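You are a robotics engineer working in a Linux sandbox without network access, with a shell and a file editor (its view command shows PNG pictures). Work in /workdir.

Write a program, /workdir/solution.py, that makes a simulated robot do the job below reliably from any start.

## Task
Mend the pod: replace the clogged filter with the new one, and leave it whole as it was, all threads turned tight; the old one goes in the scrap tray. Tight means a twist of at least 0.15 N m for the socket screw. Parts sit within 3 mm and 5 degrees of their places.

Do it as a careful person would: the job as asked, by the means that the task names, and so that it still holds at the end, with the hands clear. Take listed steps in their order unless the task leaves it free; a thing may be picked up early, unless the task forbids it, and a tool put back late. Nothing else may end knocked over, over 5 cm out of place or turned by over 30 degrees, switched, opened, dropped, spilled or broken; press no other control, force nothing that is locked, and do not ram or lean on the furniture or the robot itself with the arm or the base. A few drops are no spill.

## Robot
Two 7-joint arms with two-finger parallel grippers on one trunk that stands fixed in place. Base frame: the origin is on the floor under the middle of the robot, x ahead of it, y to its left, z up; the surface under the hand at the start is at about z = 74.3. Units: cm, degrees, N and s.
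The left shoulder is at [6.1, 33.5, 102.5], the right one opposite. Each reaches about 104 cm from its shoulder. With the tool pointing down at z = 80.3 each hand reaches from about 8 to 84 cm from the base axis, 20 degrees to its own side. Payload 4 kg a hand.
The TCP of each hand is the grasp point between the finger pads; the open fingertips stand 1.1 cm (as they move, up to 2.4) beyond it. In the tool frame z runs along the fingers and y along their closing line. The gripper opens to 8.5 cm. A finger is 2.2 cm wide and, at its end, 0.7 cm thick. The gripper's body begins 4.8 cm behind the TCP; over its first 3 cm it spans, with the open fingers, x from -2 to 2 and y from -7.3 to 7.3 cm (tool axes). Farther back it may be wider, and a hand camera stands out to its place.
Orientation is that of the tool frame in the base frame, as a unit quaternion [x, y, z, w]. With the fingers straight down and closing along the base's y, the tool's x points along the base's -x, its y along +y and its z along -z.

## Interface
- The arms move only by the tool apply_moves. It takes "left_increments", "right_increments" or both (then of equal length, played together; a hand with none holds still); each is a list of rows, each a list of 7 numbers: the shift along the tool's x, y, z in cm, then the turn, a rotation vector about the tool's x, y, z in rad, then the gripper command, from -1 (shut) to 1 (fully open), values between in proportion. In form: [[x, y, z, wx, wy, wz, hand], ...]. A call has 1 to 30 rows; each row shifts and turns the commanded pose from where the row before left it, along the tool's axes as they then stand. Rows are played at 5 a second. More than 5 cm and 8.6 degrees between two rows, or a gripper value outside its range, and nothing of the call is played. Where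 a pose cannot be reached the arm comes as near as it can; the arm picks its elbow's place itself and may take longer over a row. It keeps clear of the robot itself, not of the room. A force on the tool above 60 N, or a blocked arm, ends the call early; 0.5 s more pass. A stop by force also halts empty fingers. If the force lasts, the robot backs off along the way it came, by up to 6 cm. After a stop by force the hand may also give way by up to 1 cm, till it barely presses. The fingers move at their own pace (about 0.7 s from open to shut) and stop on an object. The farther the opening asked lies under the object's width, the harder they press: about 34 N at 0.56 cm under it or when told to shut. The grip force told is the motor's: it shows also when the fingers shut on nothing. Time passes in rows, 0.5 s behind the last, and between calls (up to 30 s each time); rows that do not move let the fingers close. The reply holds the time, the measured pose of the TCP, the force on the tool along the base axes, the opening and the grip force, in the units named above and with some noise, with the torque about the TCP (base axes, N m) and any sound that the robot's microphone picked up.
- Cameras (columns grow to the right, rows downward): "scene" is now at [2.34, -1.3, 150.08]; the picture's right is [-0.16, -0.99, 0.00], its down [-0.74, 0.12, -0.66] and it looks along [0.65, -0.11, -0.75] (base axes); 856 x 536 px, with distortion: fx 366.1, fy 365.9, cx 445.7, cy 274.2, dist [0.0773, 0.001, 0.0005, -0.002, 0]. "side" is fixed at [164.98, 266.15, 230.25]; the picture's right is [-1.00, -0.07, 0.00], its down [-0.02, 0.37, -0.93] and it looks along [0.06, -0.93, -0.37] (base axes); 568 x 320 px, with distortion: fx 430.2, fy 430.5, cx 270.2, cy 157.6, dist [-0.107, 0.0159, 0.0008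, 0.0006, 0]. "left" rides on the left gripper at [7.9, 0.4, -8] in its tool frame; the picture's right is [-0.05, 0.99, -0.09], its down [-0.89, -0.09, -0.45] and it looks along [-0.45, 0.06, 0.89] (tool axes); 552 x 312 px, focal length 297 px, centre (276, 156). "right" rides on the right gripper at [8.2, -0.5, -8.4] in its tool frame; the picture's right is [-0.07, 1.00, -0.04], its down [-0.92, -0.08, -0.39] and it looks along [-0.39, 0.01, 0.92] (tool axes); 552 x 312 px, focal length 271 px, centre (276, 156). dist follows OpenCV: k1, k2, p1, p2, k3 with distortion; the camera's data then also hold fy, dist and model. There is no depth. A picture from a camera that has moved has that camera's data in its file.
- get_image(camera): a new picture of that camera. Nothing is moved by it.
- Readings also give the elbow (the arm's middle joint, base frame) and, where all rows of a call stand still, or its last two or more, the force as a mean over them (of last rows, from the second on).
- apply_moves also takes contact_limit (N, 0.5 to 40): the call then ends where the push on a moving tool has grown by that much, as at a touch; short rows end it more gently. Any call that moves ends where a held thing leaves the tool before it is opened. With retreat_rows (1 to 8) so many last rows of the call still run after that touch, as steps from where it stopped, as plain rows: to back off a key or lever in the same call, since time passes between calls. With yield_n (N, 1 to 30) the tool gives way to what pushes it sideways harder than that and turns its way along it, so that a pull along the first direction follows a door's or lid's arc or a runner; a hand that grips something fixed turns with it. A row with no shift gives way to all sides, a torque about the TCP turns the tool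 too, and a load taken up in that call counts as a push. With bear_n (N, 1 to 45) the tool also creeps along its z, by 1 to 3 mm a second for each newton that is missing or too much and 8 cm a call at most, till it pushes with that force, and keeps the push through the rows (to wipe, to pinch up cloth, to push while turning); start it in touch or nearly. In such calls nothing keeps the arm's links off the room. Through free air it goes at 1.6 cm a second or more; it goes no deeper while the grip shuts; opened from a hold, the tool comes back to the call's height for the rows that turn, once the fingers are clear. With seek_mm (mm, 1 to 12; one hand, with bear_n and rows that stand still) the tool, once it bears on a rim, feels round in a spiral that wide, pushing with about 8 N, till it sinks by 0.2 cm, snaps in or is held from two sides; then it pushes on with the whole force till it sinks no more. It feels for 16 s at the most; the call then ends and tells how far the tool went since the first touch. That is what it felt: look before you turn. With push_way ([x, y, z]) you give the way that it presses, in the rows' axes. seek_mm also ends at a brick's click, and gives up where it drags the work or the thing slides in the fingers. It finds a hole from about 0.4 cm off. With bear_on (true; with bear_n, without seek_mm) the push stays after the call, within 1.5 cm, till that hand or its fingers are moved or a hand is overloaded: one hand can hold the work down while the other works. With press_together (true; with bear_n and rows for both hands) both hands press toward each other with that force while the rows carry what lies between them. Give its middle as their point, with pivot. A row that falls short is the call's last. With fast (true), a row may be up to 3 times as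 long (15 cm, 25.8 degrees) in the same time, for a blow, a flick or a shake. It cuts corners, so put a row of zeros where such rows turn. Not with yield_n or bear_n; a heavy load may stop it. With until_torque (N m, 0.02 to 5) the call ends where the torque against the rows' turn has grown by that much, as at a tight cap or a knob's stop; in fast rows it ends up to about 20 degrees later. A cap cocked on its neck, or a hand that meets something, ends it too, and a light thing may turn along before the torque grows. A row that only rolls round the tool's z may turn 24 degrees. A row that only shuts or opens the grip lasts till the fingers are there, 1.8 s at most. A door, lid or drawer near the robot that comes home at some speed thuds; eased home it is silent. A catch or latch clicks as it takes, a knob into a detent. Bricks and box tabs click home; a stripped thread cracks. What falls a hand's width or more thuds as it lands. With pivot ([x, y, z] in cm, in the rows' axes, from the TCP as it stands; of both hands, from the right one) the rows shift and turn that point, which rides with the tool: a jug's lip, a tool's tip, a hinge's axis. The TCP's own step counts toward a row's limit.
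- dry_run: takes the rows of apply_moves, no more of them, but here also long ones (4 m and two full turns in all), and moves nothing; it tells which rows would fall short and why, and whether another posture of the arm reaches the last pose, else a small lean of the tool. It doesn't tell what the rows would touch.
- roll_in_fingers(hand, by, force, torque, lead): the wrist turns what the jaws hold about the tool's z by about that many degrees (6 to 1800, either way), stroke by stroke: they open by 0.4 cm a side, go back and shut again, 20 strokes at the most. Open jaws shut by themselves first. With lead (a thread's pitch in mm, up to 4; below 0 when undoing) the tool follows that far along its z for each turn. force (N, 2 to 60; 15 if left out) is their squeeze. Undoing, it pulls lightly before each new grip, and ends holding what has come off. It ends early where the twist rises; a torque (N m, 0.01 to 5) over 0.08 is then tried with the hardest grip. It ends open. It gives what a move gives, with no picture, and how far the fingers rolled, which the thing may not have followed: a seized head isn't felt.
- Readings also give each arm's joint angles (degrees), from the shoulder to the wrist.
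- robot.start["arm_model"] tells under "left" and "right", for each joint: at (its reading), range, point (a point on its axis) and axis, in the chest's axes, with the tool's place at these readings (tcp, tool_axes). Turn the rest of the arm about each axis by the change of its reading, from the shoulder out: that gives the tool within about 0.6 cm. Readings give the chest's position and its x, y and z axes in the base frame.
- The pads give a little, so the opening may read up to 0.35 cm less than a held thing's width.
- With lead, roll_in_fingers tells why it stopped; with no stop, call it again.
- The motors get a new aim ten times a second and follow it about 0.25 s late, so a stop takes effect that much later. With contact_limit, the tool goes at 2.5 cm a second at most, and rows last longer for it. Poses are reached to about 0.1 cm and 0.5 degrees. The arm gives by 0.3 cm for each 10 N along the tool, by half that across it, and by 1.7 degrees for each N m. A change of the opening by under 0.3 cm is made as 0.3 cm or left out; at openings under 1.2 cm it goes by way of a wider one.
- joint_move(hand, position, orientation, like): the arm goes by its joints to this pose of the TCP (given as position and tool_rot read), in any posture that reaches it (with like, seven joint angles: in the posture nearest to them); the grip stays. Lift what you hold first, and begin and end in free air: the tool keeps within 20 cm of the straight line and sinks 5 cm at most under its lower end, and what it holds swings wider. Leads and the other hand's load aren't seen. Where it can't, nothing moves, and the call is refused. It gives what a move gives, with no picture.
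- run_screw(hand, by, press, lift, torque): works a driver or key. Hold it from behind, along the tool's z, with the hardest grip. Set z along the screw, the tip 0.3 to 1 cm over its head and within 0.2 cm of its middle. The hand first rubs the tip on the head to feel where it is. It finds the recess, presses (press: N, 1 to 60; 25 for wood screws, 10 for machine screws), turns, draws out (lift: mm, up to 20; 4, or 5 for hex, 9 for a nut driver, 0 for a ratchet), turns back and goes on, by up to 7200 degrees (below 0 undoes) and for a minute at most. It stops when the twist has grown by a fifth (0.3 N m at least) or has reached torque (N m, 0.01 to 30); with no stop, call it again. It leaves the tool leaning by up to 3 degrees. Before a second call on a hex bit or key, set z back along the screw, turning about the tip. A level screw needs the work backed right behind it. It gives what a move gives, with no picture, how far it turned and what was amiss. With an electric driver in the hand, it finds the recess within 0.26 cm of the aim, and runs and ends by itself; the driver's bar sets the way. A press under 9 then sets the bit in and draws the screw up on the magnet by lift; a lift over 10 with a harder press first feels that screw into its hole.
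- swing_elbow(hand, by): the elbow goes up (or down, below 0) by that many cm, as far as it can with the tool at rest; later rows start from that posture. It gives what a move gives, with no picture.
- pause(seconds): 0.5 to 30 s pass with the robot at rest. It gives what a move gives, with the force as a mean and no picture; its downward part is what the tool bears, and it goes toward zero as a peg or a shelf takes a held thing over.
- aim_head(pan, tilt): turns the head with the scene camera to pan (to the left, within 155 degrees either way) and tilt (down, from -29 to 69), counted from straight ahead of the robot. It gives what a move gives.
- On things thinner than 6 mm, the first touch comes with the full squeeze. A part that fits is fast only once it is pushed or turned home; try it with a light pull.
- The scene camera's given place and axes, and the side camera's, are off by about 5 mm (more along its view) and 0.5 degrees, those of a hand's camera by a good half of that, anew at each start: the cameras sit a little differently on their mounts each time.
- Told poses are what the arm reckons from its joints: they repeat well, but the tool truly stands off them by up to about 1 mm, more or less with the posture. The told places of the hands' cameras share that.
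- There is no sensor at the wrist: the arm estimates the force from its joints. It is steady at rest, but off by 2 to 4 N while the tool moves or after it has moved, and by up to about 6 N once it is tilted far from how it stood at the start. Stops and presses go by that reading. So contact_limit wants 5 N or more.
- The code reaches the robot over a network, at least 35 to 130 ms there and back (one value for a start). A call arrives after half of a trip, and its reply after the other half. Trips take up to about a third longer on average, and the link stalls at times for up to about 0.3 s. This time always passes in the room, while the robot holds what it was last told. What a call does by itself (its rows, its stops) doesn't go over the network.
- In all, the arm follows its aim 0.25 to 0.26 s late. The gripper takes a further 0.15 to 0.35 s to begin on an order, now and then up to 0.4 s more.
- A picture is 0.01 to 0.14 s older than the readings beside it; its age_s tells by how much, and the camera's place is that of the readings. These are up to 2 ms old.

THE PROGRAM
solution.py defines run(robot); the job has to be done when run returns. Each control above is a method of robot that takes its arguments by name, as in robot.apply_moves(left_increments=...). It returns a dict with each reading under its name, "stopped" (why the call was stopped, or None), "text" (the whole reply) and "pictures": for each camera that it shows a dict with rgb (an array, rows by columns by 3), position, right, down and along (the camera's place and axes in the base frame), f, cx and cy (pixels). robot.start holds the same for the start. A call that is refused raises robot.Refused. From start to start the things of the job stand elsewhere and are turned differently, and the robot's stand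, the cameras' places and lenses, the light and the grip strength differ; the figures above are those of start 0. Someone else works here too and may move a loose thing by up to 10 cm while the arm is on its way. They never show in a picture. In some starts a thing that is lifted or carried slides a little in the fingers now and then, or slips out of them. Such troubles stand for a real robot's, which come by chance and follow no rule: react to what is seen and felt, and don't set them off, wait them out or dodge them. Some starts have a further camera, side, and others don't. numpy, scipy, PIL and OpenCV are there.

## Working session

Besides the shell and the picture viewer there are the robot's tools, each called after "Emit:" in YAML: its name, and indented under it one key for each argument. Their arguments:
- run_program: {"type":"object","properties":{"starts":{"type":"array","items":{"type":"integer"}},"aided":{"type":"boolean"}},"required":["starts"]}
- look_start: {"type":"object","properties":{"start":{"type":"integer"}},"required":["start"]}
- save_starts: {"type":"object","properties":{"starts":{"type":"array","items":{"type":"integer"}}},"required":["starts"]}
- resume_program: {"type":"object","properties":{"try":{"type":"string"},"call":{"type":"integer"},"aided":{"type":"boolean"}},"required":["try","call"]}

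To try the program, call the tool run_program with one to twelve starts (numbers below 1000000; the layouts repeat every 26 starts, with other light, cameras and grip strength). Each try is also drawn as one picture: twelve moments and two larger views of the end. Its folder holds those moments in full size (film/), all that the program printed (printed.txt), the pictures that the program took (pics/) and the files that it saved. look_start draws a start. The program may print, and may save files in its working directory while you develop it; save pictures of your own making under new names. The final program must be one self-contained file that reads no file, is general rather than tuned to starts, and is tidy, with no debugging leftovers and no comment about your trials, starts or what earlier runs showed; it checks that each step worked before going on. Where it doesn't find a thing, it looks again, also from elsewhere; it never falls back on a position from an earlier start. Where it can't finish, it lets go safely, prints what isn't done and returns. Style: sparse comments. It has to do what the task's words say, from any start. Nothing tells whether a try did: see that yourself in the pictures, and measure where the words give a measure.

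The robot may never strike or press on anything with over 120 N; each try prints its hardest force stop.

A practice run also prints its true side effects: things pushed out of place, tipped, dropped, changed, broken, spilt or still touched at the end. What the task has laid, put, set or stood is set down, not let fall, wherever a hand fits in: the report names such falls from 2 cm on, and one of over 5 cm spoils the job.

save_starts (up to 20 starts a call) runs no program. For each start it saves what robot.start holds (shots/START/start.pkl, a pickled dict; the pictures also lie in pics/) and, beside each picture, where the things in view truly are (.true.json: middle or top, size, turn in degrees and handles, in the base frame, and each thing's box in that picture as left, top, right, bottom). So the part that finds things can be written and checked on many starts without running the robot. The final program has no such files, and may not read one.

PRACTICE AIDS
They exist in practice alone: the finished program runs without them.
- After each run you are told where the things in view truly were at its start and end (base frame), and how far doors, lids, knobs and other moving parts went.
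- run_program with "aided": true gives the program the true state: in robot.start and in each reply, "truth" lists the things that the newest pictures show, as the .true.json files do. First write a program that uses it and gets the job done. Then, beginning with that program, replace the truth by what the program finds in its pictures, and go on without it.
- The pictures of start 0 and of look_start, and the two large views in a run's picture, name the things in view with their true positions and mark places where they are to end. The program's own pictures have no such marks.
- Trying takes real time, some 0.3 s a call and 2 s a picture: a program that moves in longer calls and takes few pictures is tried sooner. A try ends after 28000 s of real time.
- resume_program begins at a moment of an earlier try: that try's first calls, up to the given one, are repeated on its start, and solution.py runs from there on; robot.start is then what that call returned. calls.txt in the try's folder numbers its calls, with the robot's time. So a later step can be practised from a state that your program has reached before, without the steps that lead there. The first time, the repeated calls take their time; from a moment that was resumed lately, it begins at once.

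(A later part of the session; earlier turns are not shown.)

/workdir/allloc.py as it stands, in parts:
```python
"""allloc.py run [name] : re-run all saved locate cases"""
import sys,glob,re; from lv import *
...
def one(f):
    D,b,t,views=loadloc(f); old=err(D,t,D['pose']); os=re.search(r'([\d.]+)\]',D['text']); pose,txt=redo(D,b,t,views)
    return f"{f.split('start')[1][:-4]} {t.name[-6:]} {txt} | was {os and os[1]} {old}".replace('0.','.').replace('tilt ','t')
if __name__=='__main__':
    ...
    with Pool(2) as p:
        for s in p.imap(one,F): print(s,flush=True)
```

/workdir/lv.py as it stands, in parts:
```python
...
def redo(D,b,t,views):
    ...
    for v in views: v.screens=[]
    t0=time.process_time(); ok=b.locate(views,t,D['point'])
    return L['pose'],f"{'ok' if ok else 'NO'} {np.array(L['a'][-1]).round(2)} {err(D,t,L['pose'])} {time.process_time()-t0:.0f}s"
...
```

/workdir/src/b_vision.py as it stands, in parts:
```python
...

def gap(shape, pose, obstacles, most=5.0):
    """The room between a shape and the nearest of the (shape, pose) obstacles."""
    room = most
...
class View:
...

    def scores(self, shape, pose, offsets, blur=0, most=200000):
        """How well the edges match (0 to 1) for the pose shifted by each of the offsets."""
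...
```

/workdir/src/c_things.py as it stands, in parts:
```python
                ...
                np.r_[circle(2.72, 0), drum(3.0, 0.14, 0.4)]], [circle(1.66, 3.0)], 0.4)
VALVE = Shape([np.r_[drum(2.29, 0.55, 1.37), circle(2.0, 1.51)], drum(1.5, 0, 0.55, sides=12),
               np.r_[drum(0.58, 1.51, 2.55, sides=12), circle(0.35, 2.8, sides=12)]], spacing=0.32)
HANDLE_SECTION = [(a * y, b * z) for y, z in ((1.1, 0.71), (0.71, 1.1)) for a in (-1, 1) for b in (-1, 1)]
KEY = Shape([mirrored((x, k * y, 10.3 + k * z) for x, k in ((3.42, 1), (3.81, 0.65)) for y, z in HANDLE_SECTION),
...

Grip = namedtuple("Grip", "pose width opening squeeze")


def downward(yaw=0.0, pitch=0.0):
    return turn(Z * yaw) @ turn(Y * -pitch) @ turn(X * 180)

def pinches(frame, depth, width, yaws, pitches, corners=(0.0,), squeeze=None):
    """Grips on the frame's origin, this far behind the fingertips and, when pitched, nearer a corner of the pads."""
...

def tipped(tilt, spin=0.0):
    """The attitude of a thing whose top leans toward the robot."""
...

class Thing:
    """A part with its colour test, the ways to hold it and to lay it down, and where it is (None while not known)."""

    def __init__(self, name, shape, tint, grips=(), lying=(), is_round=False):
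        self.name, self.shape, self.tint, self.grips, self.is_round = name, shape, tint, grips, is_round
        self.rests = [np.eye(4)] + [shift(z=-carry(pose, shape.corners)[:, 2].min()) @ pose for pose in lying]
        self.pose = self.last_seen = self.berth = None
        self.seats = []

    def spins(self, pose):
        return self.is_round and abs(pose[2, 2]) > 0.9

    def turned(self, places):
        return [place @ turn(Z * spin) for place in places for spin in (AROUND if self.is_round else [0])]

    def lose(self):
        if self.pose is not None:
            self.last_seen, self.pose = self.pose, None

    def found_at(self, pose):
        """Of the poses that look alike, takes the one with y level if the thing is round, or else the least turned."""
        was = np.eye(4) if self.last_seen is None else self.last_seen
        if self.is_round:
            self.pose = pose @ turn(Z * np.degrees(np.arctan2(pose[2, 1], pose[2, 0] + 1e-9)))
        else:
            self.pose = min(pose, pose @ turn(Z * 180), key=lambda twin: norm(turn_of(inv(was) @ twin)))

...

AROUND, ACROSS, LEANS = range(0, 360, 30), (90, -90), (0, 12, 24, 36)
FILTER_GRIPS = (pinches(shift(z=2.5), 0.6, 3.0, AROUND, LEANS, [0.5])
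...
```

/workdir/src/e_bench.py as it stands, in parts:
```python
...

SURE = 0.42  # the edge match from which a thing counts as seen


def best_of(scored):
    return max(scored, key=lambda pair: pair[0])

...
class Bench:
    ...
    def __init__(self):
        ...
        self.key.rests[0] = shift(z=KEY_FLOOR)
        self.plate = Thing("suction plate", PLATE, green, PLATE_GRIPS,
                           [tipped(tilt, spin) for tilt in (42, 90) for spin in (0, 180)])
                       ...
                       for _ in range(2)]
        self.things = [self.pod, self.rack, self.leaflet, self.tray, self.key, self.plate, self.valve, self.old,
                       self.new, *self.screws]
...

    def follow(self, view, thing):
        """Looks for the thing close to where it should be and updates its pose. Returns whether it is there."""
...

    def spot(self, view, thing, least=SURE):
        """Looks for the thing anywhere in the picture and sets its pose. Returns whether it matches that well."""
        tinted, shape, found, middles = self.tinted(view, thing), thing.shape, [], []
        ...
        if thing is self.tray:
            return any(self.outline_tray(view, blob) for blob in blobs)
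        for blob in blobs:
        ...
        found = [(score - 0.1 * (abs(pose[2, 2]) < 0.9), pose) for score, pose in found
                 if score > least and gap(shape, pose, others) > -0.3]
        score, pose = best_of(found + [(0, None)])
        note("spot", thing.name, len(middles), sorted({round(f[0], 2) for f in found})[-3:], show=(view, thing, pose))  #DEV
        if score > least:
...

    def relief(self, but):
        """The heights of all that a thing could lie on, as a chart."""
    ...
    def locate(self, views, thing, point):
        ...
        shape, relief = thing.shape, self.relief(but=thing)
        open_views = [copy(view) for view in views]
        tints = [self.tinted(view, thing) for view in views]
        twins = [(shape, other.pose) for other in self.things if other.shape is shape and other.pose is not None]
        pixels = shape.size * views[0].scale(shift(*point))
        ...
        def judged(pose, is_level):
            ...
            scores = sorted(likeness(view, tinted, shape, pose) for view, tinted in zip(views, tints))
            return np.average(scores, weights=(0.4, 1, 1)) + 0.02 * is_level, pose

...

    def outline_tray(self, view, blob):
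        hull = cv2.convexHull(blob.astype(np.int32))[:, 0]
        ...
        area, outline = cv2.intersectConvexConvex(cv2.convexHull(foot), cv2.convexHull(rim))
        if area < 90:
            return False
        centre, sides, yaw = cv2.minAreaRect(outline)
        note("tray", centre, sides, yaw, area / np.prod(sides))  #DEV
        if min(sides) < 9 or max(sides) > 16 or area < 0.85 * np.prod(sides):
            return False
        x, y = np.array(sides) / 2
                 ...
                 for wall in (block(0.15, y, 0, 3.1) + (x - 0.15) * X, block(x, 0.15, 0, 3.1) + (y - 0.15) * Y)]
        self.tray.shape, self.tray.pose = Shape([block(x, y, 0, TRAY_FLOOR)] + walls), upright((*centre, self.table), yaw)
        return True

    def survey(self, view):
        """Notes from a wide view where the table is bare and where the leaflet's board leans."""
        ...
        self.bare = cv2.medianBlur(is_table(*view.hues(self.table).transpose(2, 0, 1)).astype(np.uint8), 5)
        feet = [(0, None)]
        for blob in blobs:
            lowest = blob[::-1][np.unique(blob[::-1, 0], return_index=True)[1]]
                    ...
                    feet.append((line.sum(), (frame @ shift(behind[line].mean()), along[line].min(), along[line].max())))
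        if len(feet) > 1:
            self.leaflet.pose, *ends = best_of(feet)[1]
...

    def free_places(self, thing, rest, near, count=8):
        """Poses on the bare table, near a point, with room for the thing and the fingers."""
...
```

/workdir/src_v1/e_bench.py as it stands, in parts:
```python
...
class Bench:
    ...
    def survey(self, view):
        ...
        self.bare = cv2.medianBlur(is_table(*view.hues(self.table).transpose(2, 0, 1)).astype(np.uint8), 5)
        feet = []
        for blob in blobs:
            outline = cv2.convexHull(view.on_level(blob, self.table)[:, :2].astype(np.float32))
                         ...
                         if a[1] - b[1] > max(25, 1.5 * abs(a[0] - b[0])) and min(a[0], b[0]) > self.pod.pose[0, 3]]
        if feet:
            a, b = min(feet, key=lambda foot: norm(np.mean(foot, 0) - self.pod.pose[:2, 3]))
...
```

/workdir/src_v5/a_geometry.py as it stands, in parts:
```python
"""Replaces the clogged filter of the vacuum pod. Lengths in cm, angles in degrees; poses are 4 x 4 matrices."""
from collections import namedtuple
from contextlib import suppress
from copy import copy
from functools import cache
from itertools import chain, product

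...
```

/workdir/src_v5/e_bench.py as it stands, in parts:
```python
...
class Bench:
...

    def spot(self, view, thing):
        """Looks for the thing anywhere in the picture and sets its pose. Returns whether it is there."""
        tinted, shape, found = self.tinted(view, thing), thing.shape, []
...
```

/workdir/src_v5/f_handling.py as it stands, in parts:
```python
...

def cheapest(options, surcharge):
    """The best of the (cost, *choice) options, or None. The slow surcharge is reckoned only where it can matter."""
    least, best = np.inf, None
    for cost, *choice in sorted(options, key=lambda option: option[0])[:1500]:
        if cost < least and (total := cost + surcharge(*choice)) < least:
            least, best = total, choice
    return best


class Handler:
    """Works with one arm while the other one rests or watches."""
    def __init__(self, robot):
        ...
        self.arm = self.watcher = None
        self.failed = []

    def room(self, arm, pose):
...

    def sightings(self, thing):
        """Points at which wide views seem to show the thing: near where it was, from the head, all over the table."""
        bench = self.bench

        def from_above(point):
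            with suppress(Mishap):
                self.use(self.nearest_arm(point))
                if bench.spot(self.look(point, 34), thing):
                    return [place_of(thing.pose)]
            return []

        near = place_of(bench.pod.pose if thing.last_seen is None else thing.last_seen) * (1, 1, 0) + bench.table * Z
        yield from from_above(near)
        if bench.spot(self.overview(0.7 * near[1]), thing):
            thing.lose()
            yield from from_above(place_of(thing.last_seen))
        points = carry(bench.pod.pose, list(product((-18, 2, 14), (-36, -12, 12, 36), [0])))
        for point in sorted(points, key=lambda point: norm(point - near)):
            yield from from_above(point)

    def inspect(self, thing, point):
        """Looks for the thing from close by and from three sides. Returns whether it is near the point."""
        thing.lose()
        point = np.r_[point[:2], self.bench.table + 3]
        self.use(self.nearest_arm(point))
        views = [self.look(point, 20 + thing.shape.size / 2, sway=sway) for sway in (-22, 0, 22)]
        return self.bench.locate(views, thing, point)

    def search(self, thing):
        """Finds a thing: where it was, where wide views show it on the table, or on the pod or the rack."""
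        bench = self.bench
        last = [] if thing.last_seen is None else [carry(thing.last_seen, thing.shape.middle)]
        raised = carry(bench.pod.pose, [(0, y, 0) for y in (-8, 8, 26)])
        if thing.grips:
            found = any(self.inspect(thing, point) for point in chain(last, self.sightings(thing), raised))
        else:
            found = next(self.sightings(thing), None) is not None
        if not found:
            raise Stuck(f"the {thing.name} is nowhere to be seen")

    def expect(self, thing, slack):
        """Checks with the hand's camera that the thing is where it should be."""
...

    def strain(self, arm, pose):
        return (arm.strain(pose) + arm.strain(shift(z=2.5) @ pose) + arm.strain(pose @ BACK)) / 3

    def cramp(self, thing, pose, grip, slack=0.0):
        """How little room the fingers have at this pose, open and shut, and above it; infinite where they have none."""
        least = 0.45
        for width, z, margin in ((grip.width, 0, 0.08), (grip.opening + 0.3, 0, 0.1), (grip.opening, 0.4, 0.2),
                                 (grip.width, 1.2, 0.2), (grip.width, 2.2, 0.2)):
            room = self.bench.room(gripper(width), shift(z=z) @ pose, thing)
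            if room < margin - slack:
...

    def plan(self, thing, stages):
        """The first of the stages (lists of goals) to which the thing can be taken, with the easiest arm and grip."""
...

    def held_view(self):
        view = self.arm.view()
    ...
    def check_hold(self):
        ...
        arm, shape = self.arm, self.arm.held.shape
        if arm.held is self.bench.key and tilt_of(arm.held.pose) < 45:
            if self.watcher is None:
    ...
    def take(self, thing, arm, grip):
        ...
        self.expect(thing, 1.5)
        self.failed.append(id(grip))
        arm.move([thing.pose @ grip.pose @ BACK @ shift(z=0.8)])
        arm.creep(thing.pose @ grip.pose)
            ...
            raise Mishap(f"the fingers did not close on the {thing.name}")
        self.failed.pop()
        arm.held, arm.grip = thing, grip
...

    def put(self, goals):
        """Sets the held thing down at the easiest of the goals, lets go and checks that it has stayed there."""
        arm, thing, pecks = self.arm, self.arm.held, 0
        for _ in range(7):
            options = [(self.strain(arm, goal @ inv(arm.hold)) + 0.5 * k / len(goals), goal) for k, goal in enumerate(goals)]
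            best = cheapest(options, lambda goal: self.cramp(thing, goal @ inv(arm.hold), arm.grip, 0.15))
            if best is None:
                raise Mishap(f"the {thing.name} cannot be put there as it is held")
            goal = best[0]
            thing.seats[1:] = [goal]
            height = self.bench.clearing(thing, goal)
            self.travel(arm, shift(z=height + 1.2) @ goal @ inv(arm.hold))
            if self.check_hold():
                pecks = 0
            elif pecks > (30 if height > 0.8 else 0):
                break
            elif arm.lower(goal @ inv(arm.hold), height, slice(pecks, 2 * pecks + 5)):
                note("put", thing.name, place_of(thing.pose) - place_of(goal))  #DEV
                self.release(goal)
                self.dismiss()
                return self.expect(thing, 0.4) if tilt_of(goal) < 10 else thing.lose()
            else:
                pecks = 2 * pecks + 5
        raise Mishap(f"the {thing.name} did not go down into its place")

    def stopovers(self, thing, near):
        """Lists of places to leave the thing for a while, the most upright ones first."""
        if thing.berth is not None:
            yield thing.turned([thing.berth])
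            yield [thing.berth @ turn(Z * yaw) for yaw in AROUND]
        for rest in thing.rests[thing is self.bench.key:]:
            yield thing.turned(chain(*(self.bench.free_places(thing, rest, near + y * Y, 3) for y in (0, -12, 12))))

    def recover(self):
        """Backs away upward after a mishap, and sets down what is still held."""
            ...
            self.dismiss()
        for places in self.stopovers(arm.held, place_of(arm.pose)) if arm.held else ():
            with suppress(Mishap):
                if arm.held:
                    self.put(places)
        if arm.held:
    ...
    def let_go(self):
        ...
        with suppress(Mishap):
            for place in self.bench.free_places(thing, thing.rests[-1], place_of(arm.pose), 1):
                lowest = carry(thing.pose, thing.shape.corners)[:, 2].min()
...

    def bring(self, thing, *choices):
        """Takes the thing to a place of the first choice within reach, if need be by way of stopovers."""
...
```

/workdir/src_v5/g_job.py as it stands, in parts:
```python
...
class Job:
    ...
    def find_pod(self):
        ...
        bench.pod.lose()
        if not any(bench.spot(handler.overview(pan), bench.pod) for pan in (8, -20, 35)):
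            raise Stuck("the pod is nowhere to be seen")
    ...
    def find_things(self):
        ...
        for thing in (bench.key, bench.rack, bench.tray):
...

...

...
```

View /workdir/pics/a.png

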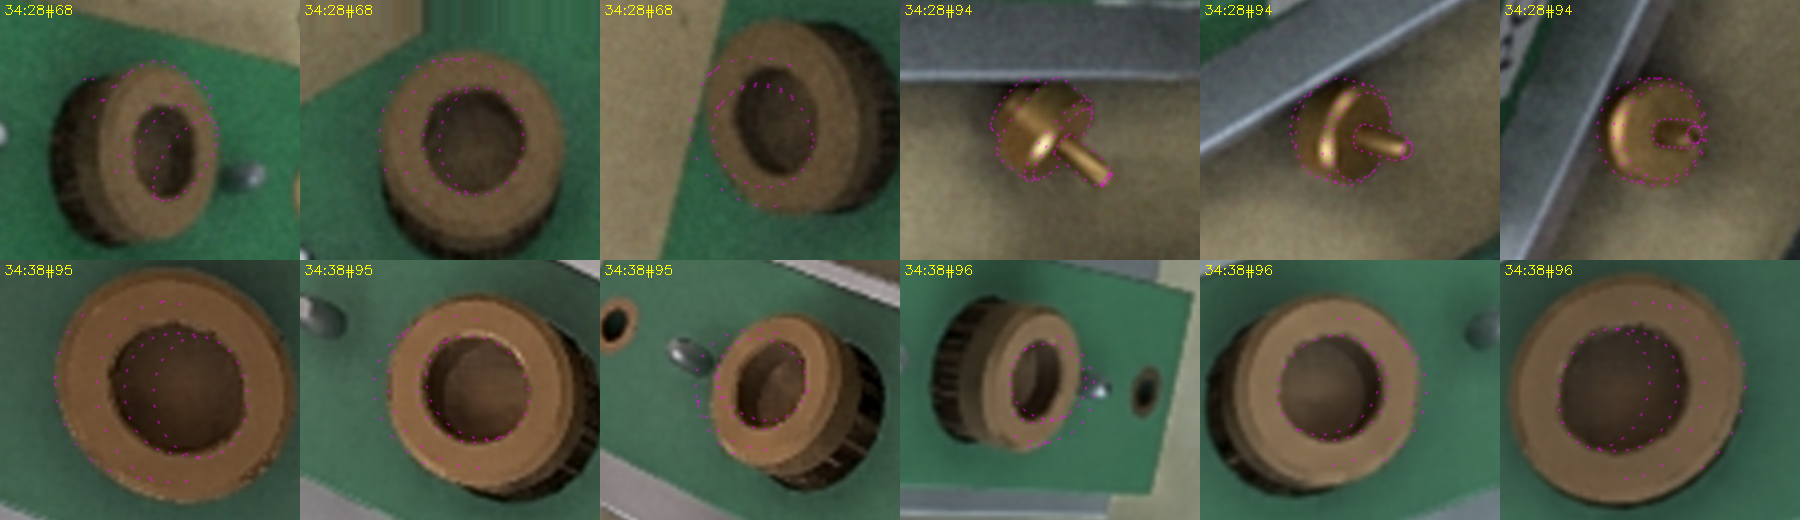

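```bash
cd /workdir && cat > e2.py <<'EOF'
from ed import *
sub('a','from collections import namedtuple\n','')
sub('a','from copy import copy\n','from copy import copy\nfrom dataclasses import dataclass\n')
sub('b','    def scores(self','''    def discount_screens(self):
        """Weakens the edges that the screens account for."""
        weights = np.ones(self.size[::-1], np.float32)
        for shape, pose in self.screens:
            _, pixels, normals, _ = self.edges(shape, pose)
            along = normals[:, ::-1] * [1, -1] * self.scale(pose) / 3
            cv2.polylines(weights, np.stack([pixels - along, pixels + along], 1).round().astype(np.int32), 0, 0.4, 4)
        self.grains = {0: self.grain(0) * weights[..., None]}

    def scores(self''')
span('c','Grip = namedtuple','def downward','''
@dataclass(eq=False)
class Grip:
    pose: np.ndarray  # of the tool in the thing's frame
    width: float
    opening: float
    squeeze: float


''')
span('c','def pinches','def tipped','''def pinches(frame, depth, width, pitches, corners=(0.0,), yaws=(0,), squeeze=None):
    """Grips on the frame's origin, this far behind the fingertips and, when pitched, nearer a corner of the pads."""
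    slants = {(side * pitch, side * corner * min(pitch / 25, 1))
              for pitch, corner, side in product(pitches, corners, (-1, 1))}
    return [Grip(frame @ downward(yaw, pitch) @ shift(x=corner, z=depth - tips(width)),
                 width, min(width + 1.6, WIDE), width - 0.55 if squeeze is None else squeeze)
            for yaw in yaws for pitch, corner in sorted(slants)]


''')
span('c','class Thing','    def lose','''class Thing:
    """A part with its tint, the ways to hold it and to lay it down, and where it is (None while not known).

    A tumble is an attitude in which it can be let go on the table, and the one into which it then tips.
    """

    def __init__(self, name, shape, tint, grips=(), lying=(), tumbles=()):
        self.name, self.shape, self.tint, self.grips = name, shape, tint, grips
        self.is_round = shape in (SCREW, FILTER, VALVE)
        self.rests = [np.eye(4), *map(self.resting, lying)]
        self.tumbles = [(self.resting(before), self.resting(after)) for before, after in tumbles]
        self.pose = self.last_seen = self.berth = None
        self.seats = []

    def resting(self, attitude):
        corners = carry(attitude, self.shape.corners)
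        return shift(*-(corners.min(0) + corners.max(0))[:2] / 2, -corners[:, 2].min()) @ attitude

    def spins(self, pose):
        return self.is_round and abs(pose[2, 2]) > 0.9

    def turned(self, places):
        """The (cost, pose) places, and those that look the same by a spin."""
        return [(cost, pose @ turn(Z * spin)) for cost, pose in places for spin in (AROUND if self.is_round else [0])]

''')
span('c','AROUND, ACROSS, LEANS',None,'''AROUND, ALONG, ACROSS, LEANS = range(0, 360, 30), (0, 180), (90, -90), (0, 12, 24, 36)
FILTER_GRIPS = (pinches(shift(z=2.5), 0.6, 3.0, LEANS, [0.5])
                + pinches(shift(z=1.6), 0.6, 3.0, range(45, 181, 15))
                + pinches(shift(z=1.5) @ turn(Y * 90), 0.4, 3.0, (0, 15), yaws=ACROSS))
VALVE_GRIPS = (pinches(shift(z=1.35), 0.6, 2.3, LEANS, [0.5])
               + pinches(shift(z=1.1), 0.5, 2.3, range(48, 170, 14), [-0.5, 0, 0.5]))
SCREW_GRIPS = (pinches(shift(z=1.7), 0.42, 1.3, range(0, 60, 8), [0, 0.25, 0.45, 0.65])
               + pinches(shift(z=1.7), 0.4, 1.3, range(30, 130, 12), [-0.7, 0, 0.7])
               + pinches(shift(z=0.5), 0.5, 0.8, (144, 156, 168, 180))
               + pinches(shift(z=1.05) @ turn(Y * 76), 0.3, 2.15, LEANS, [0.8], ACROSS))
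PLATE_GRIPS = pinches(shift(z=2.0), 1.3, 5.2, LEANS, yaws=ACROSS)
DRIVING_GRIPS = pinches(shift(z=10.3), 2.1, 2.2, LEANS + (44,), yaws=ALONG, squeeze=0.0)
KEY_GRIPS = DRIVING_GRIPS + pinches(shift(z=10.3), 0.3, 7.6, range(11, 170, 15), yaws=ACROSS, squeeze=0.0)
for way in (-1, 1):
    PLATE_GRIPS += pinches(shift(2.4 * way, 0, 1.63) @ turn(Y * 90 * way), 1.3, 3.25, LEANS, yaws=ACROSS)
    for end in (-2.2, 2.2):
        KEY_GRIPS += pinches(shift(end, 0, 10.3) @ turn(X * 90 * way), 0.5, 2.2, LEANS, [0.3], ALONG, squeeze=0.0)
''')
span('e','        self.plate = Thing','        self.things = [','''        self.plate = Thing("suction plate", PLATE, green, PLATE_GRIPS, [tipped(90, spin) for spin in ALONG],
                           [(tipped(42, spin), tipped(0, spin)) for spin in ALONG])
        self.valve = Thing("touch valve", VALVE, brown, VALVE_GRIPS, [tipped(49), tipped(90), tipped(125)])
        self.old, self.new = (Thing(name, FILTER, tint, FILTER_GRIPS, [tipped(90), tipped(180)])
                              for name, tint in (("clogged filter", brown), ("new filter", white)))
        self.screws = [Thing("socket screw", SCREW, steel, SCREW_GRIPS, [tipped(76), tipped(180)],
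                             [(tipped(125), tipped(76))]) for _ in range(2)]
''')
sub('e','''    def spot(self, view, thing, least=SURE):
        """Looks for the thing anywhere in the picture and sets its pose. Returns whether it matches that well."""''','''    def spot(self, view, thing):
        """The best match of the thing anywhere on the table in this picture, and its pose."""''')
sub('e','            return any(self.outline_tray(view, blob) for blob in blobs)','            return next(filter(None, (self.outline_tray(view, blob) for blob in blobs)), NOTHING)')
sub('e','if score > least and gap(shape, pose, others) > -0.3]','if gap(shape, pose, others) > -0.3]')
span('e','        score, pose = best_of(found + [(0, None)])\n        note("spot"','    def relief','''        note("spot", thing.name, len(middles), sorted({round(f[0], 2) for f in found})[-3:], show=(view, thing, best_of(found)[1]))  #DEV
        return best_of(found)

''')
span('e','        score, pose = best_of(found + [(0, None)])\n        note("locate"','    def outline_tray','''        note("locate", thing.name, len(spots), len(places), sorted({round(f[0], 2) for f in found})[-4:], views=views, bench=self, point=point, show=(views[0], thing, best_of(found)[1]))  #DEV
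        return best_of(found)

''')
sub('e','counts as seen\n','counts as seen\nNOTHING = 0.0, None\n')
sub('e','return max(scored, key=lambda pair: pair[0])','return max(scored, key=lambda pair: pair[0], default=NOTHING)')
sub('e','''        open_views = [copy(view) for view in views]
        tints = [self.tinted(view, thing) for view in views]
''','''        tints, open_views = [self.tinted(view, thing) for view in views], []
        for view in views:
            view.discount_screens()
            open_views.append(copy(view))
            open_views[-1].screens = view.hands
''')
sub('e','+ 0.02 * is_level, pose','+ 0.02 * is_level - 0.08 * (pose[2, 2] < -0.9), pose')
sub('e','        if area < 90:\n            return False','        if area < 90:\n            return None')
sub('e','0.85 * np.prod(sides):\n            return False','0.85 * np.prod(sides):\n            return None')
span('e','        self.tray.shape, self.tray.pose','    def survey','''        self.tray.shape = Shape([block(x, y, 0, TRAY_FLOOR)] + walls)
        return 1.0, upright((*centre, self.table), yaw)

''')
sub('e','        feet = [(0, None)]\n','        feet = []\n')
sub('e','if len(feet) > 1:','if feet:')
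span('e','    def free_places',None,'''    def free_places(self, thing, near, count=3):
        """Level poses on the bare table, near a point and apart from each other, with room for thing and fingers."""
        size, places = thing.shape.size, []
        room = Shape([drum(size, 0, 3)], spacing=2)
        spots = grid(60, 2) + (60, 0, self.table)
        for spot in sorted(spots[self.covers(spots)], key=lambda spot: norm(spot - near)):
            if len(places) < count and all(norm(spot - place_of(place)) > 9 for place in places):
                around = spot + np.concatenate([circle(k * (size + 5), 0) for k in (0.2, 0.4, 0.6, 0.8, 1)])
                bare = sample(self.bare, self.overview.project(around)).all()
                if bare and gap(room, shift(*spot), self.obstacles(but=thing)) > 4.5:
                    places.append(upright(spot, yaw_of(self.pod.pose)))
        return places

    def stopovers(self, thing, near):
        """Poses at which the thing can be left for a while, each with the pose in which it then rests."""
        pairs = [] if thing.berth is None else [(thing.berth @ turn(Z * yaw),) * 2 for yaw in AROUND]
        rests = [(rest, rest) for rest in thing.rests[thing is self.key:]] + thing.tumbles
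        for place, (before, after) in product(self.free_places(thing, near), rests):
            for yaw in [0] if thing.spins(before) else range(-90, 91, 30):
                pairs.append((place @ turn(Z * yaw) @ before, place @ turn(Z * yaw) @ after))
        return pairs
''')
sub('b','def gap(shape, pose, obstacles, most=5.0):\n    """The room between a shape and the nearest of the (shape, pose) obstacles."""','def gap(shape, pose, obstacles, most=5.0):\n    """The room, up to most, between a shape and the nearest of the (shape, pose) obstacles."""')

span('f','def cheapest','class Handler','''def cheapest(options, surcharge):
    """The best of the (cost, choice) options, or None. The slow surcharge is added only where it can matter."""
    least, best = np.inf, None
    for cost, choice in sorted(options, key=lambda option: option[0]):
        if cost < least and (total := cost + surcharge(choice)) < least:
            least, best = total, (total, choice)
    return best


''')
sub('f','        self.failed = []\n','        self.setbacks = []  # tool poses at which something did not work\n')
span('f','    def sightings','    def expect','''    def sightings(self, thing):
        """Matches and poses in wide views: near where the thing was, where the head sees it, all over the table."""
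        bench = self.bench

        def from_above(point):
            with suppress(Mishap):
                self.use(self.nearest_arm(point))
                return bench.spot(self.look(point, 34), thing)
            return NOTHING

        near = place_of(bench.pod.pose if thing.last_seen is None else thing.last_seen) * (1, 1, 0) + bench.table * Z
        yield from_above(near)
        score, pose = bench.spot(self.overview(0.7 * near[1]), thing)
        if score > FAINT:
            yield from_above(place_of(pose))
        points = carry(bench.pod.pose, list(product((-18, 2, 14), (-36, -12, 12, 36), [0])))
        for point in sorted(points, key=lambda point: norm(point - near)):
            yield from_above(point)

    def inspect(self, thing, point):
        """The best match of the thing near the point, seen from close by and from three sides, and its pose."""
        point = np.r_[point[:2], self.bench.table + 3]
        with suppress(Mishap):
            self.use(self.nearest_arm(point))
            views = [self.look(point, 20 + thing.shape.size / 2, sway=sway) for sway in (-22, 0, 22)]
            return self.bench.locate(views, thing, point)
        return NOTHING

    def inspections(self, thing):
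        """Close looks where the thing was, where wide views seem to show it, and on the pod and the rack."""
        leads = chain([thing.last_seen], (pose for score, pose in self.sightings(thing) if score > FAINT))
        for pose in leads:
            if pose is not None:
                yield self.inspect(thing, carry(pose, thing.shape.middle))
        for point in carry(self.bench.pod.pose, [(0, y, 0) for y in (-8, 8, 26)]):
            yield self.inspect(thing, point)

    def search(self, thing):
        """Looks for a lost thing until it shows clearly, or else takes the best of all matches."""
        found = []
        for score, pose in self.inspections(thing) if thing.grips else self.sightings(thing):
            found.append((score, pose))
            if score > SURE + 0.1:
                break
        if best_of(found)[0] < SURE - 0.04:
            raise Stuck(f"the {thing.name} is nowhere to be seen")
        thing.found_at(best_of(found)[1])

''')
sub('e','SURE = 0.42  # the edge match from which a thing counts as seen','FAINT, SURE = 0.25, 0.42  # the edge matches from which a thing is worth a closer look, and counts as seen')
span('f','    def strain(self, arm, pose)','    def cramp','''    def strain(self, arm, pose):
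        """How awkward the pose and the ways to it are, and how like it is to those of setbacks."""
        strain = arm.strain(pose)
        if strain < np.inf:
            strain = (strain + arm.strain(shift(z=2.5) @ pose) + arm.strain(pose @ BACK)) / 3
            strain += sum(3 * np.exp(-norm((pose - other) * (2, 2, 2, 0.4)) ** 2) for other in self.setbacks)
        return strain

''')
span('f','    def plan(self','    def held_view','''    def easiest(self, thing, places, arm, grip, slack=0.0):
        """Of the (cost, pose) places, the one at which the thing is best held like this, with its whole cost."""
        options = [(cost + self.strain(arm, pose @ grip.pose), pose) for cost, pose in places]
        return cheapest(options, lambda pose: self.cramp(thing, pose @ grip.pose, grip, slack))

    def holds(self, thing, places, ways=None):
        """The easiest place for each of the ways (pairs of arm and grip) that fit at any of the places."""
        places = thing.turned(places)
        ways = product(self.arms, thing.grips) if ways is None else ways
        return {way: best for way in ways if (best := self.easiest(thing, places, *way))}

    def plan(self, thing, goals):
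        """An arm and a grip to take the thing with, and the goals or else stopovers that lead to them; or None."""
        takes = self.holds(thing, [(0, thing.pose)])
        for _ in range(4 if takes else 0):
            if puts := self.holds(thing, goals, takes):
                way = min(puts, key=lambda way: takes[way][0] + puts[way][0] + 0.6 * (way[0] is not self.arm))
                thing.pose = takes[way][1]
                (arm, grip), goal = way, puts[way][1]; note("plan", thing.name, arm.side, *[np.r_[norm(a[0]), a[2]] for a in (arm.attitude(thing.pose @ grip.pose), arm.attitude(goal @ grip.pose))], place_of(goal), tilt_of(thing.pose), tilt_of(goal), grip.width)  #DEV
                return *way, goals
            puts, goals = self.holds(thing, goals), []
            between = np.array([52, np.clip(thing.pose[1, 3], -8, 8), self.bench.table])
            for place, rest in self.bench.stopovers(thing, between):
                if onward := self.holds(thing, [(0, rest)], puts):
                    goals.append((min(onward[way][0] + puts[way][0] for way in onward), place))
        return None

    def drag(self, thing):
        """Draws a thing that no grip fits to where more of them do, with the shut fingers on its top."""
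        bench, pose = self.bench, thing.pose
        corners = carry(pose, thing.shape.solids[0])
        top = corners[corners[:, 2] > corners[:, 2].max() - 0.1].mean(0)
        ways = np.r_[circle(7, 0, sides=12), circle(3, 0, sides=6), [0 * Z]]
        levels = sample(bench.relief(but=thing), chart(carry(pose, thing.shape.middle) + ways))[:, 0]
        fingertips = pinches(shift(*top), 0.0, 0.0, LEANS, [0.7], AROUND)
        options = []
        for way in ways[levels == levels[-1]]:
            rooms = [bench.room(thing.shape, shift(*k * way) @ pose, thing) for k in (0, 0.3, 0.6, 1)]
            if min(rooms) > rooms[0] - 0.15:
                gain = len(self.holds(thing, [(0, shift(*way) @ pose)])) ** 0.5 + norm(way)
                options += [(self.strain(arm, tip.pose) + self.strain(arm, shift(*way) @ tip.pose) - gain,
                             (arm, tip.pose, way)) for arm, tip in product(self.arms, fingertips)]

        def blocked(choice):
            rooms = (bench.room(gripper(0.0), shift(*k * choice[2]) @ choice[1], thing) for k in (0, 0.5, 1))
            return np.inf if min(rooms) < 0 else 0

        best = cheapest(options, blocked)
        try:
            if best is None:
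                raise Mishap(f"no hand gets at the {thing.name}")
            arm, touch, way = best[1]
            note("drag", thing.name, way, arm.side, arm.attitude(touch))  #DEV
            self.setbacks.append(touch)
            self.use(arm)
            arm.opening = 0.0
            self.travel(arm, touch @ BACK)
            arm.creep(shift(z=0.4) @ touch)
            arm.play([shift(*k * way - 0.25 * Z) @ touch for k in (0, 1)] + [shift(*way) @ touch @ BACK], stride=0.4)
        finally:
            thing.lose()

''')
sub('f','if arm.held is self.bench.key and tilt_of(arm.held.pose) < 45:','if arm.grip in DRIVING_GRIPS:')
sub('f','        self.failed.append(id(grip))\n','        self.setbacks.append(thing.pose @ grip.pose)\n')
sub('f','self.failed.pop()','self.setbacks.pop()')
span('f','    def put(self','    def recover','''    def put(self, goals):
        """Sets the held thing down at the easiest of the (cost, pose) goals, lets go and checks that it has stayed."""
        arm, thing, pecks = self.arm, self.arm.held, 0
        for _ in range(7):
            best = self.easiest(thing, thing.turned(goals), arm, replace(arm.grip, pose=inv(arm.hold)), 0.15)
            if best is None:
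                raise Mishap(f"the {thing.name} cannot be put there as it is held")
            goal = best[1]
            thing.seats[1:] = [goal]
            height = self.bench.clearing(thing, goal)
            in_hole = height > 0.7
            self.travel(arm, shift(z=height + 1.2) @ goal @ inv(arm.hold))
            if self.check_hold():
                pecks = 0
            elif pecks > 30:
                break
            elif arm.lower(goal @ inv(arm.hold), height, slice(pecks, 2 * pecks + 5 if in_hole else 1)) or not in_hole:
                note("put", thing.name, place_of(thing.pose) - place_of(goal))  #DEV
                self.setbacks.append(arm.aim)
                self.release(goal)
                self.dismiss()
                if tilt_of(goal) > 10:
                    return thing.lose()
                self.expect(thing, 0.4)
                return self.setbacks.pop()
            else:
                pecks = 2 * pecks + 5
        self.setbacks.append(goal @ inv(arm.hold))
        raise Mishap(f"the {thing.name} did not go down into its place")

''')
sub('a','import dataclass\n','import dataclass, replace\n')
span('f','        for places in self.stopovers(arm.held','        if arm.held:\n            self.let_go','''        for _ in range(2):
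            with suppress(Mishap):
                if arm.held:
                    places = self.bench.stopovers(arm.held, place_of(arm.pose))
                    self.put([(tilt_of(place) / 5 + k / 10, place) for k, (place, _) in enumerate(places)])
''')
sub('f','free_places(thing, thing.rests[-1], place_of(arm.pose), 1)','free_places(thing, place_of(arm.pose), 1)')
span('f','    def bring(',None,'''    def bring(self, thing, goals):
        """Takes the thing to the easiest of the (cost, pose) goals, if need be by way of stopovers."""
        for _ in range(8):
            if thing.pose is None:
                self.search(thing)
            if plan := self.plan(thing, goals):
                arm, grip, places = plan
                self.take(thing, arm, grip)
                self.put(places)
                if places is goals:
                    return
            else:
                self.drag(thing)
        raise Mishap(f"the {thing.name} cannot be brought to its place")
''')

sub('g','''        if not any(bench.spot(handler.overview(pan), bench.pod) for pan in (8, -20, 35)):''','''        if not any(bench.notice(handler.overview(pan), bench.pod) for pan in (8, -20, 35)):''')
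sub('g','            bench.spot(view, thing)\n','            bench.notice(view, thing)\n')
sub('g','        bench.spot(view, bench.new)\n','        bench.notice(view, bench.new)\n')
sub('e','    def relief(','''    def notice(self, view, thing):
        """Sets the thing's pose if the picture shows it. Returns whether it does."""
        score, pose = self.spot(view, thing)
        if score > SURE:
            thing.found_at(pose)
        return score > SURE

    def relief(''')
sub('g','''                handler.inspect(key, place_of(rack.pose)) or handler.search(key)
''','''                key.last_seen = holes[1]
                handler.search(key)
''')
sub('g','handler.bring(key, [key.berth], [key.berth @ turn(Z * 180)])','handler.bring(key, [(0, key.berth), (3, key.berth @ turn(Z * 180))])')
sub('g','handler.put([key.berth])','handler.put([(0, key.berth)])')
span('g','    def on_table','    def undo_screws','''    def on_table(self, thing, y, cost=0):
        """Goals on the table in front of the pod, this far along it."""
        places = self.bench.free_places(thing, carry(self.bench.pod.pose, (-12, y, 0)))
        return [(cost + k / 2, place) for k, place in enumerate(places)]

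''')
sub('g','[thread.screw.berth], self.on_table(thread.screw))','[(0, thread.screw.berth)] + self.on_table(thread.screw, 20, cost=3))')
sub('g','''    def set_aside(self, thing):
        self.handler.bring(thing, self.on_table(thing))''','''    def set_aside(self, thing, y):
        self.handler.bring(thing, self.on_table(thing, y))''')
sub('g','[tray.pose @ shift(z=TRAY_FLOOR)]','[(0, tray.pose @ shift(z=TRAY_FLOOR))]')
sub('g','[self.on_pod(z)]','[(0, self.on_pod(z))]')
sub('g','[thread.mouth]','[(0, thread.mouth)]')
sub('g','self.set_aside, bench.plate)','self.set_aside, bench.plate, -11)')
sub('g','self.set_aside, bench.valve)','self.set_aside, bench.valve, 6)')
sub('e','    def follow(self, view, thing):','    def follow(self, view, thing):')
s=open('lv.py').read().replace("ok=b.locate(views,t,D['point'])","ok=b.locate(views,t,D['point'])[0]>.38"); open('lv.py','w').write(s)
s=open('allloc.py').read().replace("for s in p.imap(one,F): print(s,flush=True)","R=list(p.imap(one,F))\n    open('allloc.txt','w').write('\\n'.join(R)+'\\n')"); open('allloc.py','w').write(s)
EOF
python3 e2.py && cat > locsum.py <<'EOF'
import re,collections
G=collections.defaultdict(list)
for l in open('allloc.txt'):
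    m=re.match(r'(\S+)\s+(.*?) (ok|NO) \[(.*?)\] (.*?) (\d+)s \|',l); sc=float(m[4].split()[-1]) if m[4].strip('. ') else 0
    e=re.match(r'err ([\d.]+) t(\d+)/(\d+)',m[5])
    if e and float(e[1])<0.35 and abs(int(e[2])-int(e[3]))<10: G[m[2]].append(sc)
    else: print(m[1],m[2],sc,m[5],end='; ')
print()
for k,v in G.items(): print(k,len(v),sorted(v)[:8])
EOF
sed -i "s/.replace('0.','.')/.replace(' 0.',' .')/" allloc.py; OMP_NUM_THREADS=1 timeout 575 python3 allloc.py 34 filter valve screw; python3 locsum.py
```

```text
35/s062 screw 0.5 err .28 t6/21; 38/s097 valve 0.24 err 1.16 t136/125; 
filter 29 [0.67, 0.71, 0.72, 0.73, 0.73, 0.73, 0.74, 0.74]
screw 15 [0.49, 0.49, 0.49, 0.49, 0.49, 0.5, 0.51, 0.6]
valve 22 [0.4, 0.41, 0.42, 0.42, 0.43, 0.44, 0.44, 0.44]
```

```bash
cd /workdir && cat > t10.py <<'EOF'
from lv import *
cases=[]
for st,ns in ((28,(60,68,76,94,115)),(38,(70,71,78,79,96))):
    for n in ns:
        D,b,t,views=loadloc(f'runs/034_start{st}/s{n:03}.pkl')
        for v in views: b.tinted(v,t); v.discount_screens()
        cases.append((views,D['pose']))
ups=[]
for d in sorted(glob.glob('runs/033_*')):
    L=[l.split()[-1][1:] for l in open(d+'/log.txt') if ' follow touch valve' in l]
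    for n in L[::2]:
        D=pickle.load(open(f'{d}/s{int(n):03}.pkl','rb')); ups.append(([unpack(D['view'])],D['pose']))
def ev(name,S):
    a=[];u=[]
    for views,p in cases:
        p=fit(views,S,p,(.3,.3,.3,3,3,3),reach=3); a.append(np.average(sorted(v.match(S,p) for v in views),weights=(.4,1,1)))
    for views,p in ups:
        p=fit(views,S,p,(.3,.3,0,0,0,0),reach=3); u.append(views[0].match(S,p))
    print(name,np.round(a,2),'up',np.quantile(u,[0,.2,.5]).round(2))
ev('now',VALVE)
stem=lambda z0,d=.58,top=2.8: np.r_[drum(d,z0,top-.25,sides=12),circle(.35,top,sides=12)]
ev('sunk',Shape([np.r_[drum(2.29,.55,1.37),circle(2.0,1.51)],drum(1.5,0,.7,sides=12),stem(1.3)],spacing=.25))
ev('nocham',Shape([drum(2.27,.55,1.47),drum(1.5,0,.7,sides=12),stem(1.3)],spacing=.25))
rnd=np.r_[circle(2.0,.5),circle(2.21,.56),drum(2.29,.66,1.35),circle(2.21,1.45),circle(2.0,1.51)]
ev('round',Shape([rnd,drum(1.5,0,.7,sides=12),stem(1.3)],spacing=.25))
ev('round2',Shape([rnd,np.r_[circle(1.2,0,sides=12),circle(1.41,.06,sides=12),drum(1.5,.16,.7,sides=12)],stem(1.3)],spacing=.25))
ev('round.15',Shape([rnd,drum(1.5,0,.7,sides=12),stem(1.3)],spacing=.15))
top=np.r_[drum(2.29,.55,1.35),circle(2.21,1.45),circle(2.0,1.51)]
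ev('roundtop',Shape([top,drum(1.5,0,.7,sides=12),stem(1.3)],spacing=.25))
EOF
python3 t10.py; python3 lv.py 34:28 76 34:38 70 s=7 crop=300x300 c=6
```

```text
now [0.38 0.38 0.51 0.4  0.4  0.51 0.48 0.47 0.43 0.41] up [0.   0.29 0.64]
sunk [0.41 0.38 0.54 0.42 0.43 0.57 0.52 0.52 0.49 0.51] up [0.   0.38 0.67]
nocham [0.41 0.34 0.46 0.39 0.38 0.56 0.5  0.51 0.48 0.5 ] up [0.   0.34 0.62]
round [0.44 0.34 0.49 0.44 0.43 0.58 0.53 0.54 0.51 0.52] up [0.   0.37 0.6 ]
round2 [0.44 0.35 0.49 0.44 0.43 0.64 0.62 0.63 0.61 0.59] up [0.   0.37 0.59]
round.15 [0.44 0.35 0.48 0.44 0.42 0.56 0.49 0.51 0.49 0.5 ] up [0.   0.32 0.63]
roundtop [0.44 0.34 0.49 0.43 0.41 0.57 0.52 0.52 0.5  0.52] up [0.   0.38 0.55]
```

View /workdir/pics/a.png

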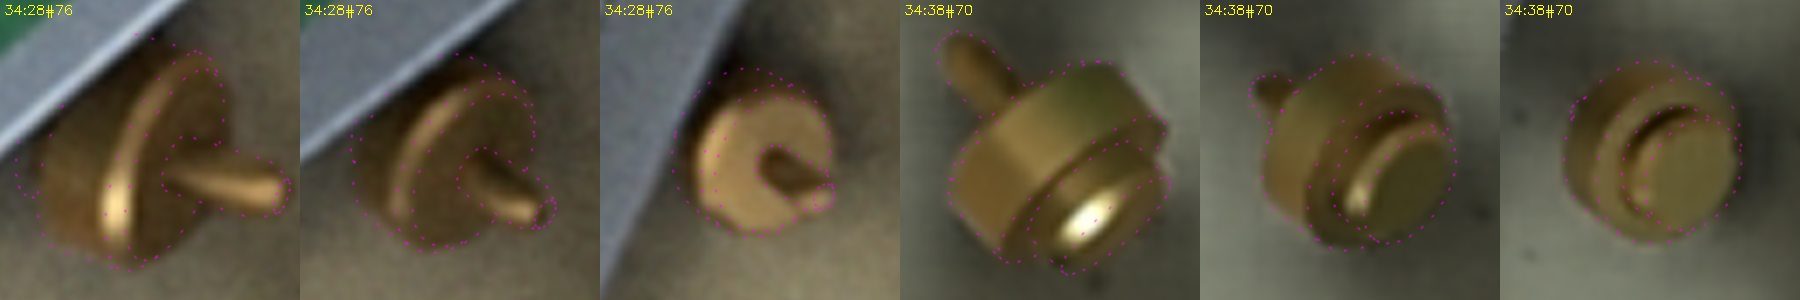

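```bash
cd /workdir && grep -h " follow touch valve" runs/03[34]_*/log.txt | awk '{print $6}' | sort -n | head -12 | tr '\n' ' '; sed -i '/^ev(/d' t10.py && cat >> t10.py <<'EOF'
hemi=np.r_[drum(.58,1.3,2.51,sides=12),circle(.5,2.66,sides=12),circle(.29,2.77,sides=12)]
fl=np.r_[drum(2.29,.55,1.37),circle(2.0,1.51)]
for z0 in (.5,.55):
  for d in (1.4,1.5):
    ev(f'cham {z0} {d}',Shape([np.r_[drum(2.29,z0,1.37),circle(2.0,1.51)],np.r_[circle(d-.3,0,sides=12),drum(d,.15,.7,sides=12)],hemi],spacing=.25))
EOF
python3 t10.py
```

```text
0.00 0.00 0.00 0.00 0.00 0.00 0.00 0.00 0.00 0.00 0.00 0.00 cham 0.5 1.4 [0.41 0.39 0.54 0.42 0.43 0.56 0.55 0.55 0.53 0.49] up [0.   0.37 0.67]
cham 0.5 1.5 [0.41 0.39 0.53 0.42 0.43 0.57 0.56 0.57 0.54 0.49] up [0.   0.37 0.67]
cham 0.55 1.4 [0.41 0.39 0.53 0.43 0.44 0.57 0.55 0.56 0.54 0.49] up [0.   0.37 0.67]
cham 0.55 1.5 [0.41 0.39 0.54 0.42 0.44 0.57 0.57 0.58 0.55 0.5 ] up [0.   0.37 0.67]
```

```bash
cd /workdir && grep " follow " runs/03[34]_*/log.txt | sed -E 's/runs.0([0-9]+)_start([0-9]+).log.txt:/\1:\2 /' | awk '{s=($5=="rack")?$6:$7; n=$6; if($5=="rack")n="rack"; if(s<0.52) L[$1" "n]=L[$1" "n]" "s$NF} END{for(k in L) print k, substr(L[k],1,110)}' | sort
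```

```text
33:0 key  0.08#16 -0.09#18 0.09#20 0.00#22 0.02#24 0.04#26 0.00#28 0.00#30 0.00#32 -0.09#34 0.00#36 0.09#38 0.00#40 0.0
33:10 filter  0.00#92
33:3 valve  0.00#57 0.00#59 0.00#61 0.00#63 0.00#65 0.00#67 0.00#69 0.00#71 0.00#73 0.00#75 0.00#77 0.00#79 0.00#81 0.00#
33:6 key  -0.00#155 0.04#157 0.10#159 0.05#161 0.08#163
34:27 filter  0.08#77
34:27 screw  0.49#110
34:40 filter  0.41#65 0.45#67 0.38#68 0.38#70 0.44#72 0.40#73 0.45#75 0.41#76 0.48#78 0.40#79 0.47#81 0.41#82 0.48#84 0.40#
```

```bash
cd /workdir && cat > e3.py <<'EOF'
from ed import *
span('c','VALVE = Shape','HANDLE_SECTION','''VALVE = Shape([np.r_[drum(2.29, 0.55, 1.37), circle(2.0, 1.51)], np.r_[circle(1.2, 0), drum(1.5, 0.15, 0.7)],
               np.r_[drum(0.58, 1.3, 2.6, sides=12), circle(0.3, 2.78, sides=12)]], spacing=0.25)
''')
sub('e','''        if score > SURE:
            thing.pose = pose
        return score > SURE
''','''        is_there = score > (SURE if tilt_of(pose) < 10 else FAINT)
        if is_there:
            thing.pose = pose
        return is_there
''')
sub('f','if best_of(found)[0] < SURE - 0.04:','if best_of(found)[0] < SURE - 0.1:')
EOF
python3 e3.py; python3 - <<'EOF'
s=open('/workdir/t3.py').read()
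s=s[:s.index("L={}")]+'''L={}
class Done(Exception): pass
def nt(*a,**k):
    fr=sys._getframe(1).f_locals
    if a[0]=='drag': L['way']=fr['way']; L['out']+=f"drag{norm(fr['way']):.0f} "; raise Done
    L['goal']=fr['goal']; L['grip']=fr['grip']
    L['out']+=f"{a[2][0]}{a[3][0]:.0f}>{a[4][0]:.0f}:t{a[7]:.0f} "
F.note=nt
'''+s[s.index("PODS="):s.index("if __name__")]+'''def nom(pod):
    h,b,P=make(*pod); L['out']=f'{pod}: '; t0=time.process_time()
    def go(t,places):
        if h.plan(t,places): t.pose=L['goal']
        else: L['out']+='NONE '; t.pose=places[0][1]
    def tab(t,y,c=0): return [(c+k/2,p) for k,p in enumerate(b.free_places(t,carry(P,(-12,y,0))))]
    for s,side in zip(b.screws,(1,-1)): s.pose=P@shift(0,side*6.32,6.2)
    b.valve.pose=P@shift(z=VALVE_SEAT); b.old.pose=P@shift(z=FILTER_SEAT)
    for s in b.screws: go(s,[(0,s.berth)]+tab(s,20,3)); L['out']+='T '*(s.pose[2,3]<75)
    for t,y in ((b.plate,-11),(b.valve,6),(b.old,30)): go(t,tab(t,y)); L['out']+=str(place_of(inv(P)@t.pose)[:2].round())
    for t,z in ((b.old,FILTER_SEAT),(b.valve,VALVE_SEAT),(b.plate,6.2)): go(t,[(0,P@shift(z=z))])
    for s,side in zip(b.screws,(1,-1)): go(s,[(0,P@shift(0,side*6.32,6.2))])
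    return L['out']+str(round(time.process_time()-t0))
def case(a):
    name,seed=a; rng=np.random.default_rng(seed)
    pod=PODS[rng.integers(9)]; h,b,P=make(*pod); t0=time.process_time()
    t=b.screws[0] if name=='screw' else getattr(b,name)
    if name in('valve','new'): b.plate.pose=P@shift(-17,-11)
    if name=='valve': b.new.pose=P@shift(z=FILTER_SEAT)
    goals=[(0,dict(screw=P@shift(0,6.32,6.2),key=b.key.berth,plate=P@shift(z=6.2),valve=P@shift(z=VALVE_SEAT),new=P@shift(z=FILTER_SEAT))[name])]
    if name=='key': goals+=[(3,b.key.berth@turn(Z*180))]
    rests=t.rests[1:]
    while 1:
        xy=rng.uniform((-14,-18),(11,36 if name in('key','screw') else 18)); yaw=rng.uniform(-180,180); rest=rests[0 if rng.random()<.4 else rng.integers(len(rests))]; pose=P@upright((*xy,0),yaw)@rest
        if gap(t.shape,pose,b.obstacles(t))>0.0: break
    t.last_seen=goals[0][1]; t.found_at(pose); L['out']=f"{seed} {pod[0]:.0f},{pod[1]:.0f} {xy.round().astype(int)} y{yaw:.0f} t{tilt_of(pose):.0f} g{gap(t.shape,pose,b.obstacles(t)):.1f}: "
    for _ in range(8):
        plan=h.plan(t,goals)
        if not plan:
            was=t.pose
            try: h.drag(t)
            except Done: t.found_at(shift(*L['way'])@was); continue
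            except Mishap: L['out']+='NONE '; break
        if plan[2] is goals: break
        g=L['goal']; t.last_seen=g; t.found_at(g)
        for before,after in t.tumbles:
            if abs(before[2,:3]-t.pose[2,:3]).max()<.02: t.found_at(t.pose@inv(before)@after)
    else: L['out']+='LOOP '
    return L['out']+f'{time.process_time()-t0:.0f}s'
if __name__=='__main__':
    from multiprocessing import Pool
    with Pool(2) as p:
        for s in p.imap(nom,PODS) if sys.argv[1]=='nom' else p.imap(case,[(sys.argv[1],k) for k in range(*map(int,sys.argv[2:]))]): print(s,flush=True)
'''
open('/workdir/t3.py','w').write(s)
EOF
export OMP_NUM_THREADS=1; timeout 250 python3 t3.py nom; timeout 300 python3 t3.py valve 12
```

```text
0 71,26 [ -7 -17] y-174 t90 g3.0: l0>41:t49 l37>12:t0 2s
1 71,14 [ 10 -13] y162 t49 g2.3: l27>27:t49 l37>12:t0 1s
2 71,26 [-7 11] y-147 t49 g1.3: l13>13:t49 l37>12:t0 1s
3 71,26 [-8 11] y30 t49 g2.1: l37>12:t0 0s
4 72,10 [-1 17] y-151 t125 g0.7: drag4 l7>42:t90 l14>27:t49 l37>12:t0 18s
5 72,10 [6 1] y-77 t49 g0.9: drag2 drag4 l25>24:t0 l12>12:t0 3s
6 71,14 [-13  13] y-177 t49 g5.0: l25>24:t0 l0>0:t0 1s
7 64,23 [ 8 10] y-99 t49 g2.8: l25>24:t0 l0>0:t0 2s
8 72,10 [11 -7] y104 t49 g1.4: drag2 l27>27:t49 l37>12:t0 4s
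9 72,3 [-7  4] y100 t125 g1.5: drag4 l7>69:t49 r37>12:t0 8s
10 72,10 [-9 12] y-126 t125 g3.3: l7>69:t49 l37>12:t0 2s
11 71,-9 [  9 -15] y-133 t49 g2.7: r13>13:t49 r37>12:t0 2smultiprocessing.pool.RemoteTraceback: 
"""
Traceback (most recent call last):
  File "/workdir/t3.py", line 29, in nom
    for s in b.screws: go(s,[(0,s.berth)]+tab(s,20,3)); L['out']+='T '*(s.pose[2,3]<75)
                                                                  ~~~~^^~~~~~~~~~~~~~~~
TypeError: can't multiply sequence by non-int of type 'numpy.bool'
"""

The above exception was the direct cause of the following exception:

Traceback (most recent call last):
  File "/workdir/t3.py", line 63, in <module>
    for s in p.imap(nom,PODS) if sys.argv[1]=='nom' else p.imap(case,[(sys.argv[1],k) for k in range(*map(int,sys.argv[2:]))]): print(s,flush=True)
             ^^^^^^^^^^^^^^^^^^^^^^^^^^^^^^^^^^^^^^^^^^^^^^^^^^^^^^^^^^^^^^^^^^^^^^^^^^^^^^^^^^^^^^^^^^^^^^^^^^^^^^^^^^^^^^^^^
TypeError: can't multiply sequence by non-int of type 'numpy.bool'
```

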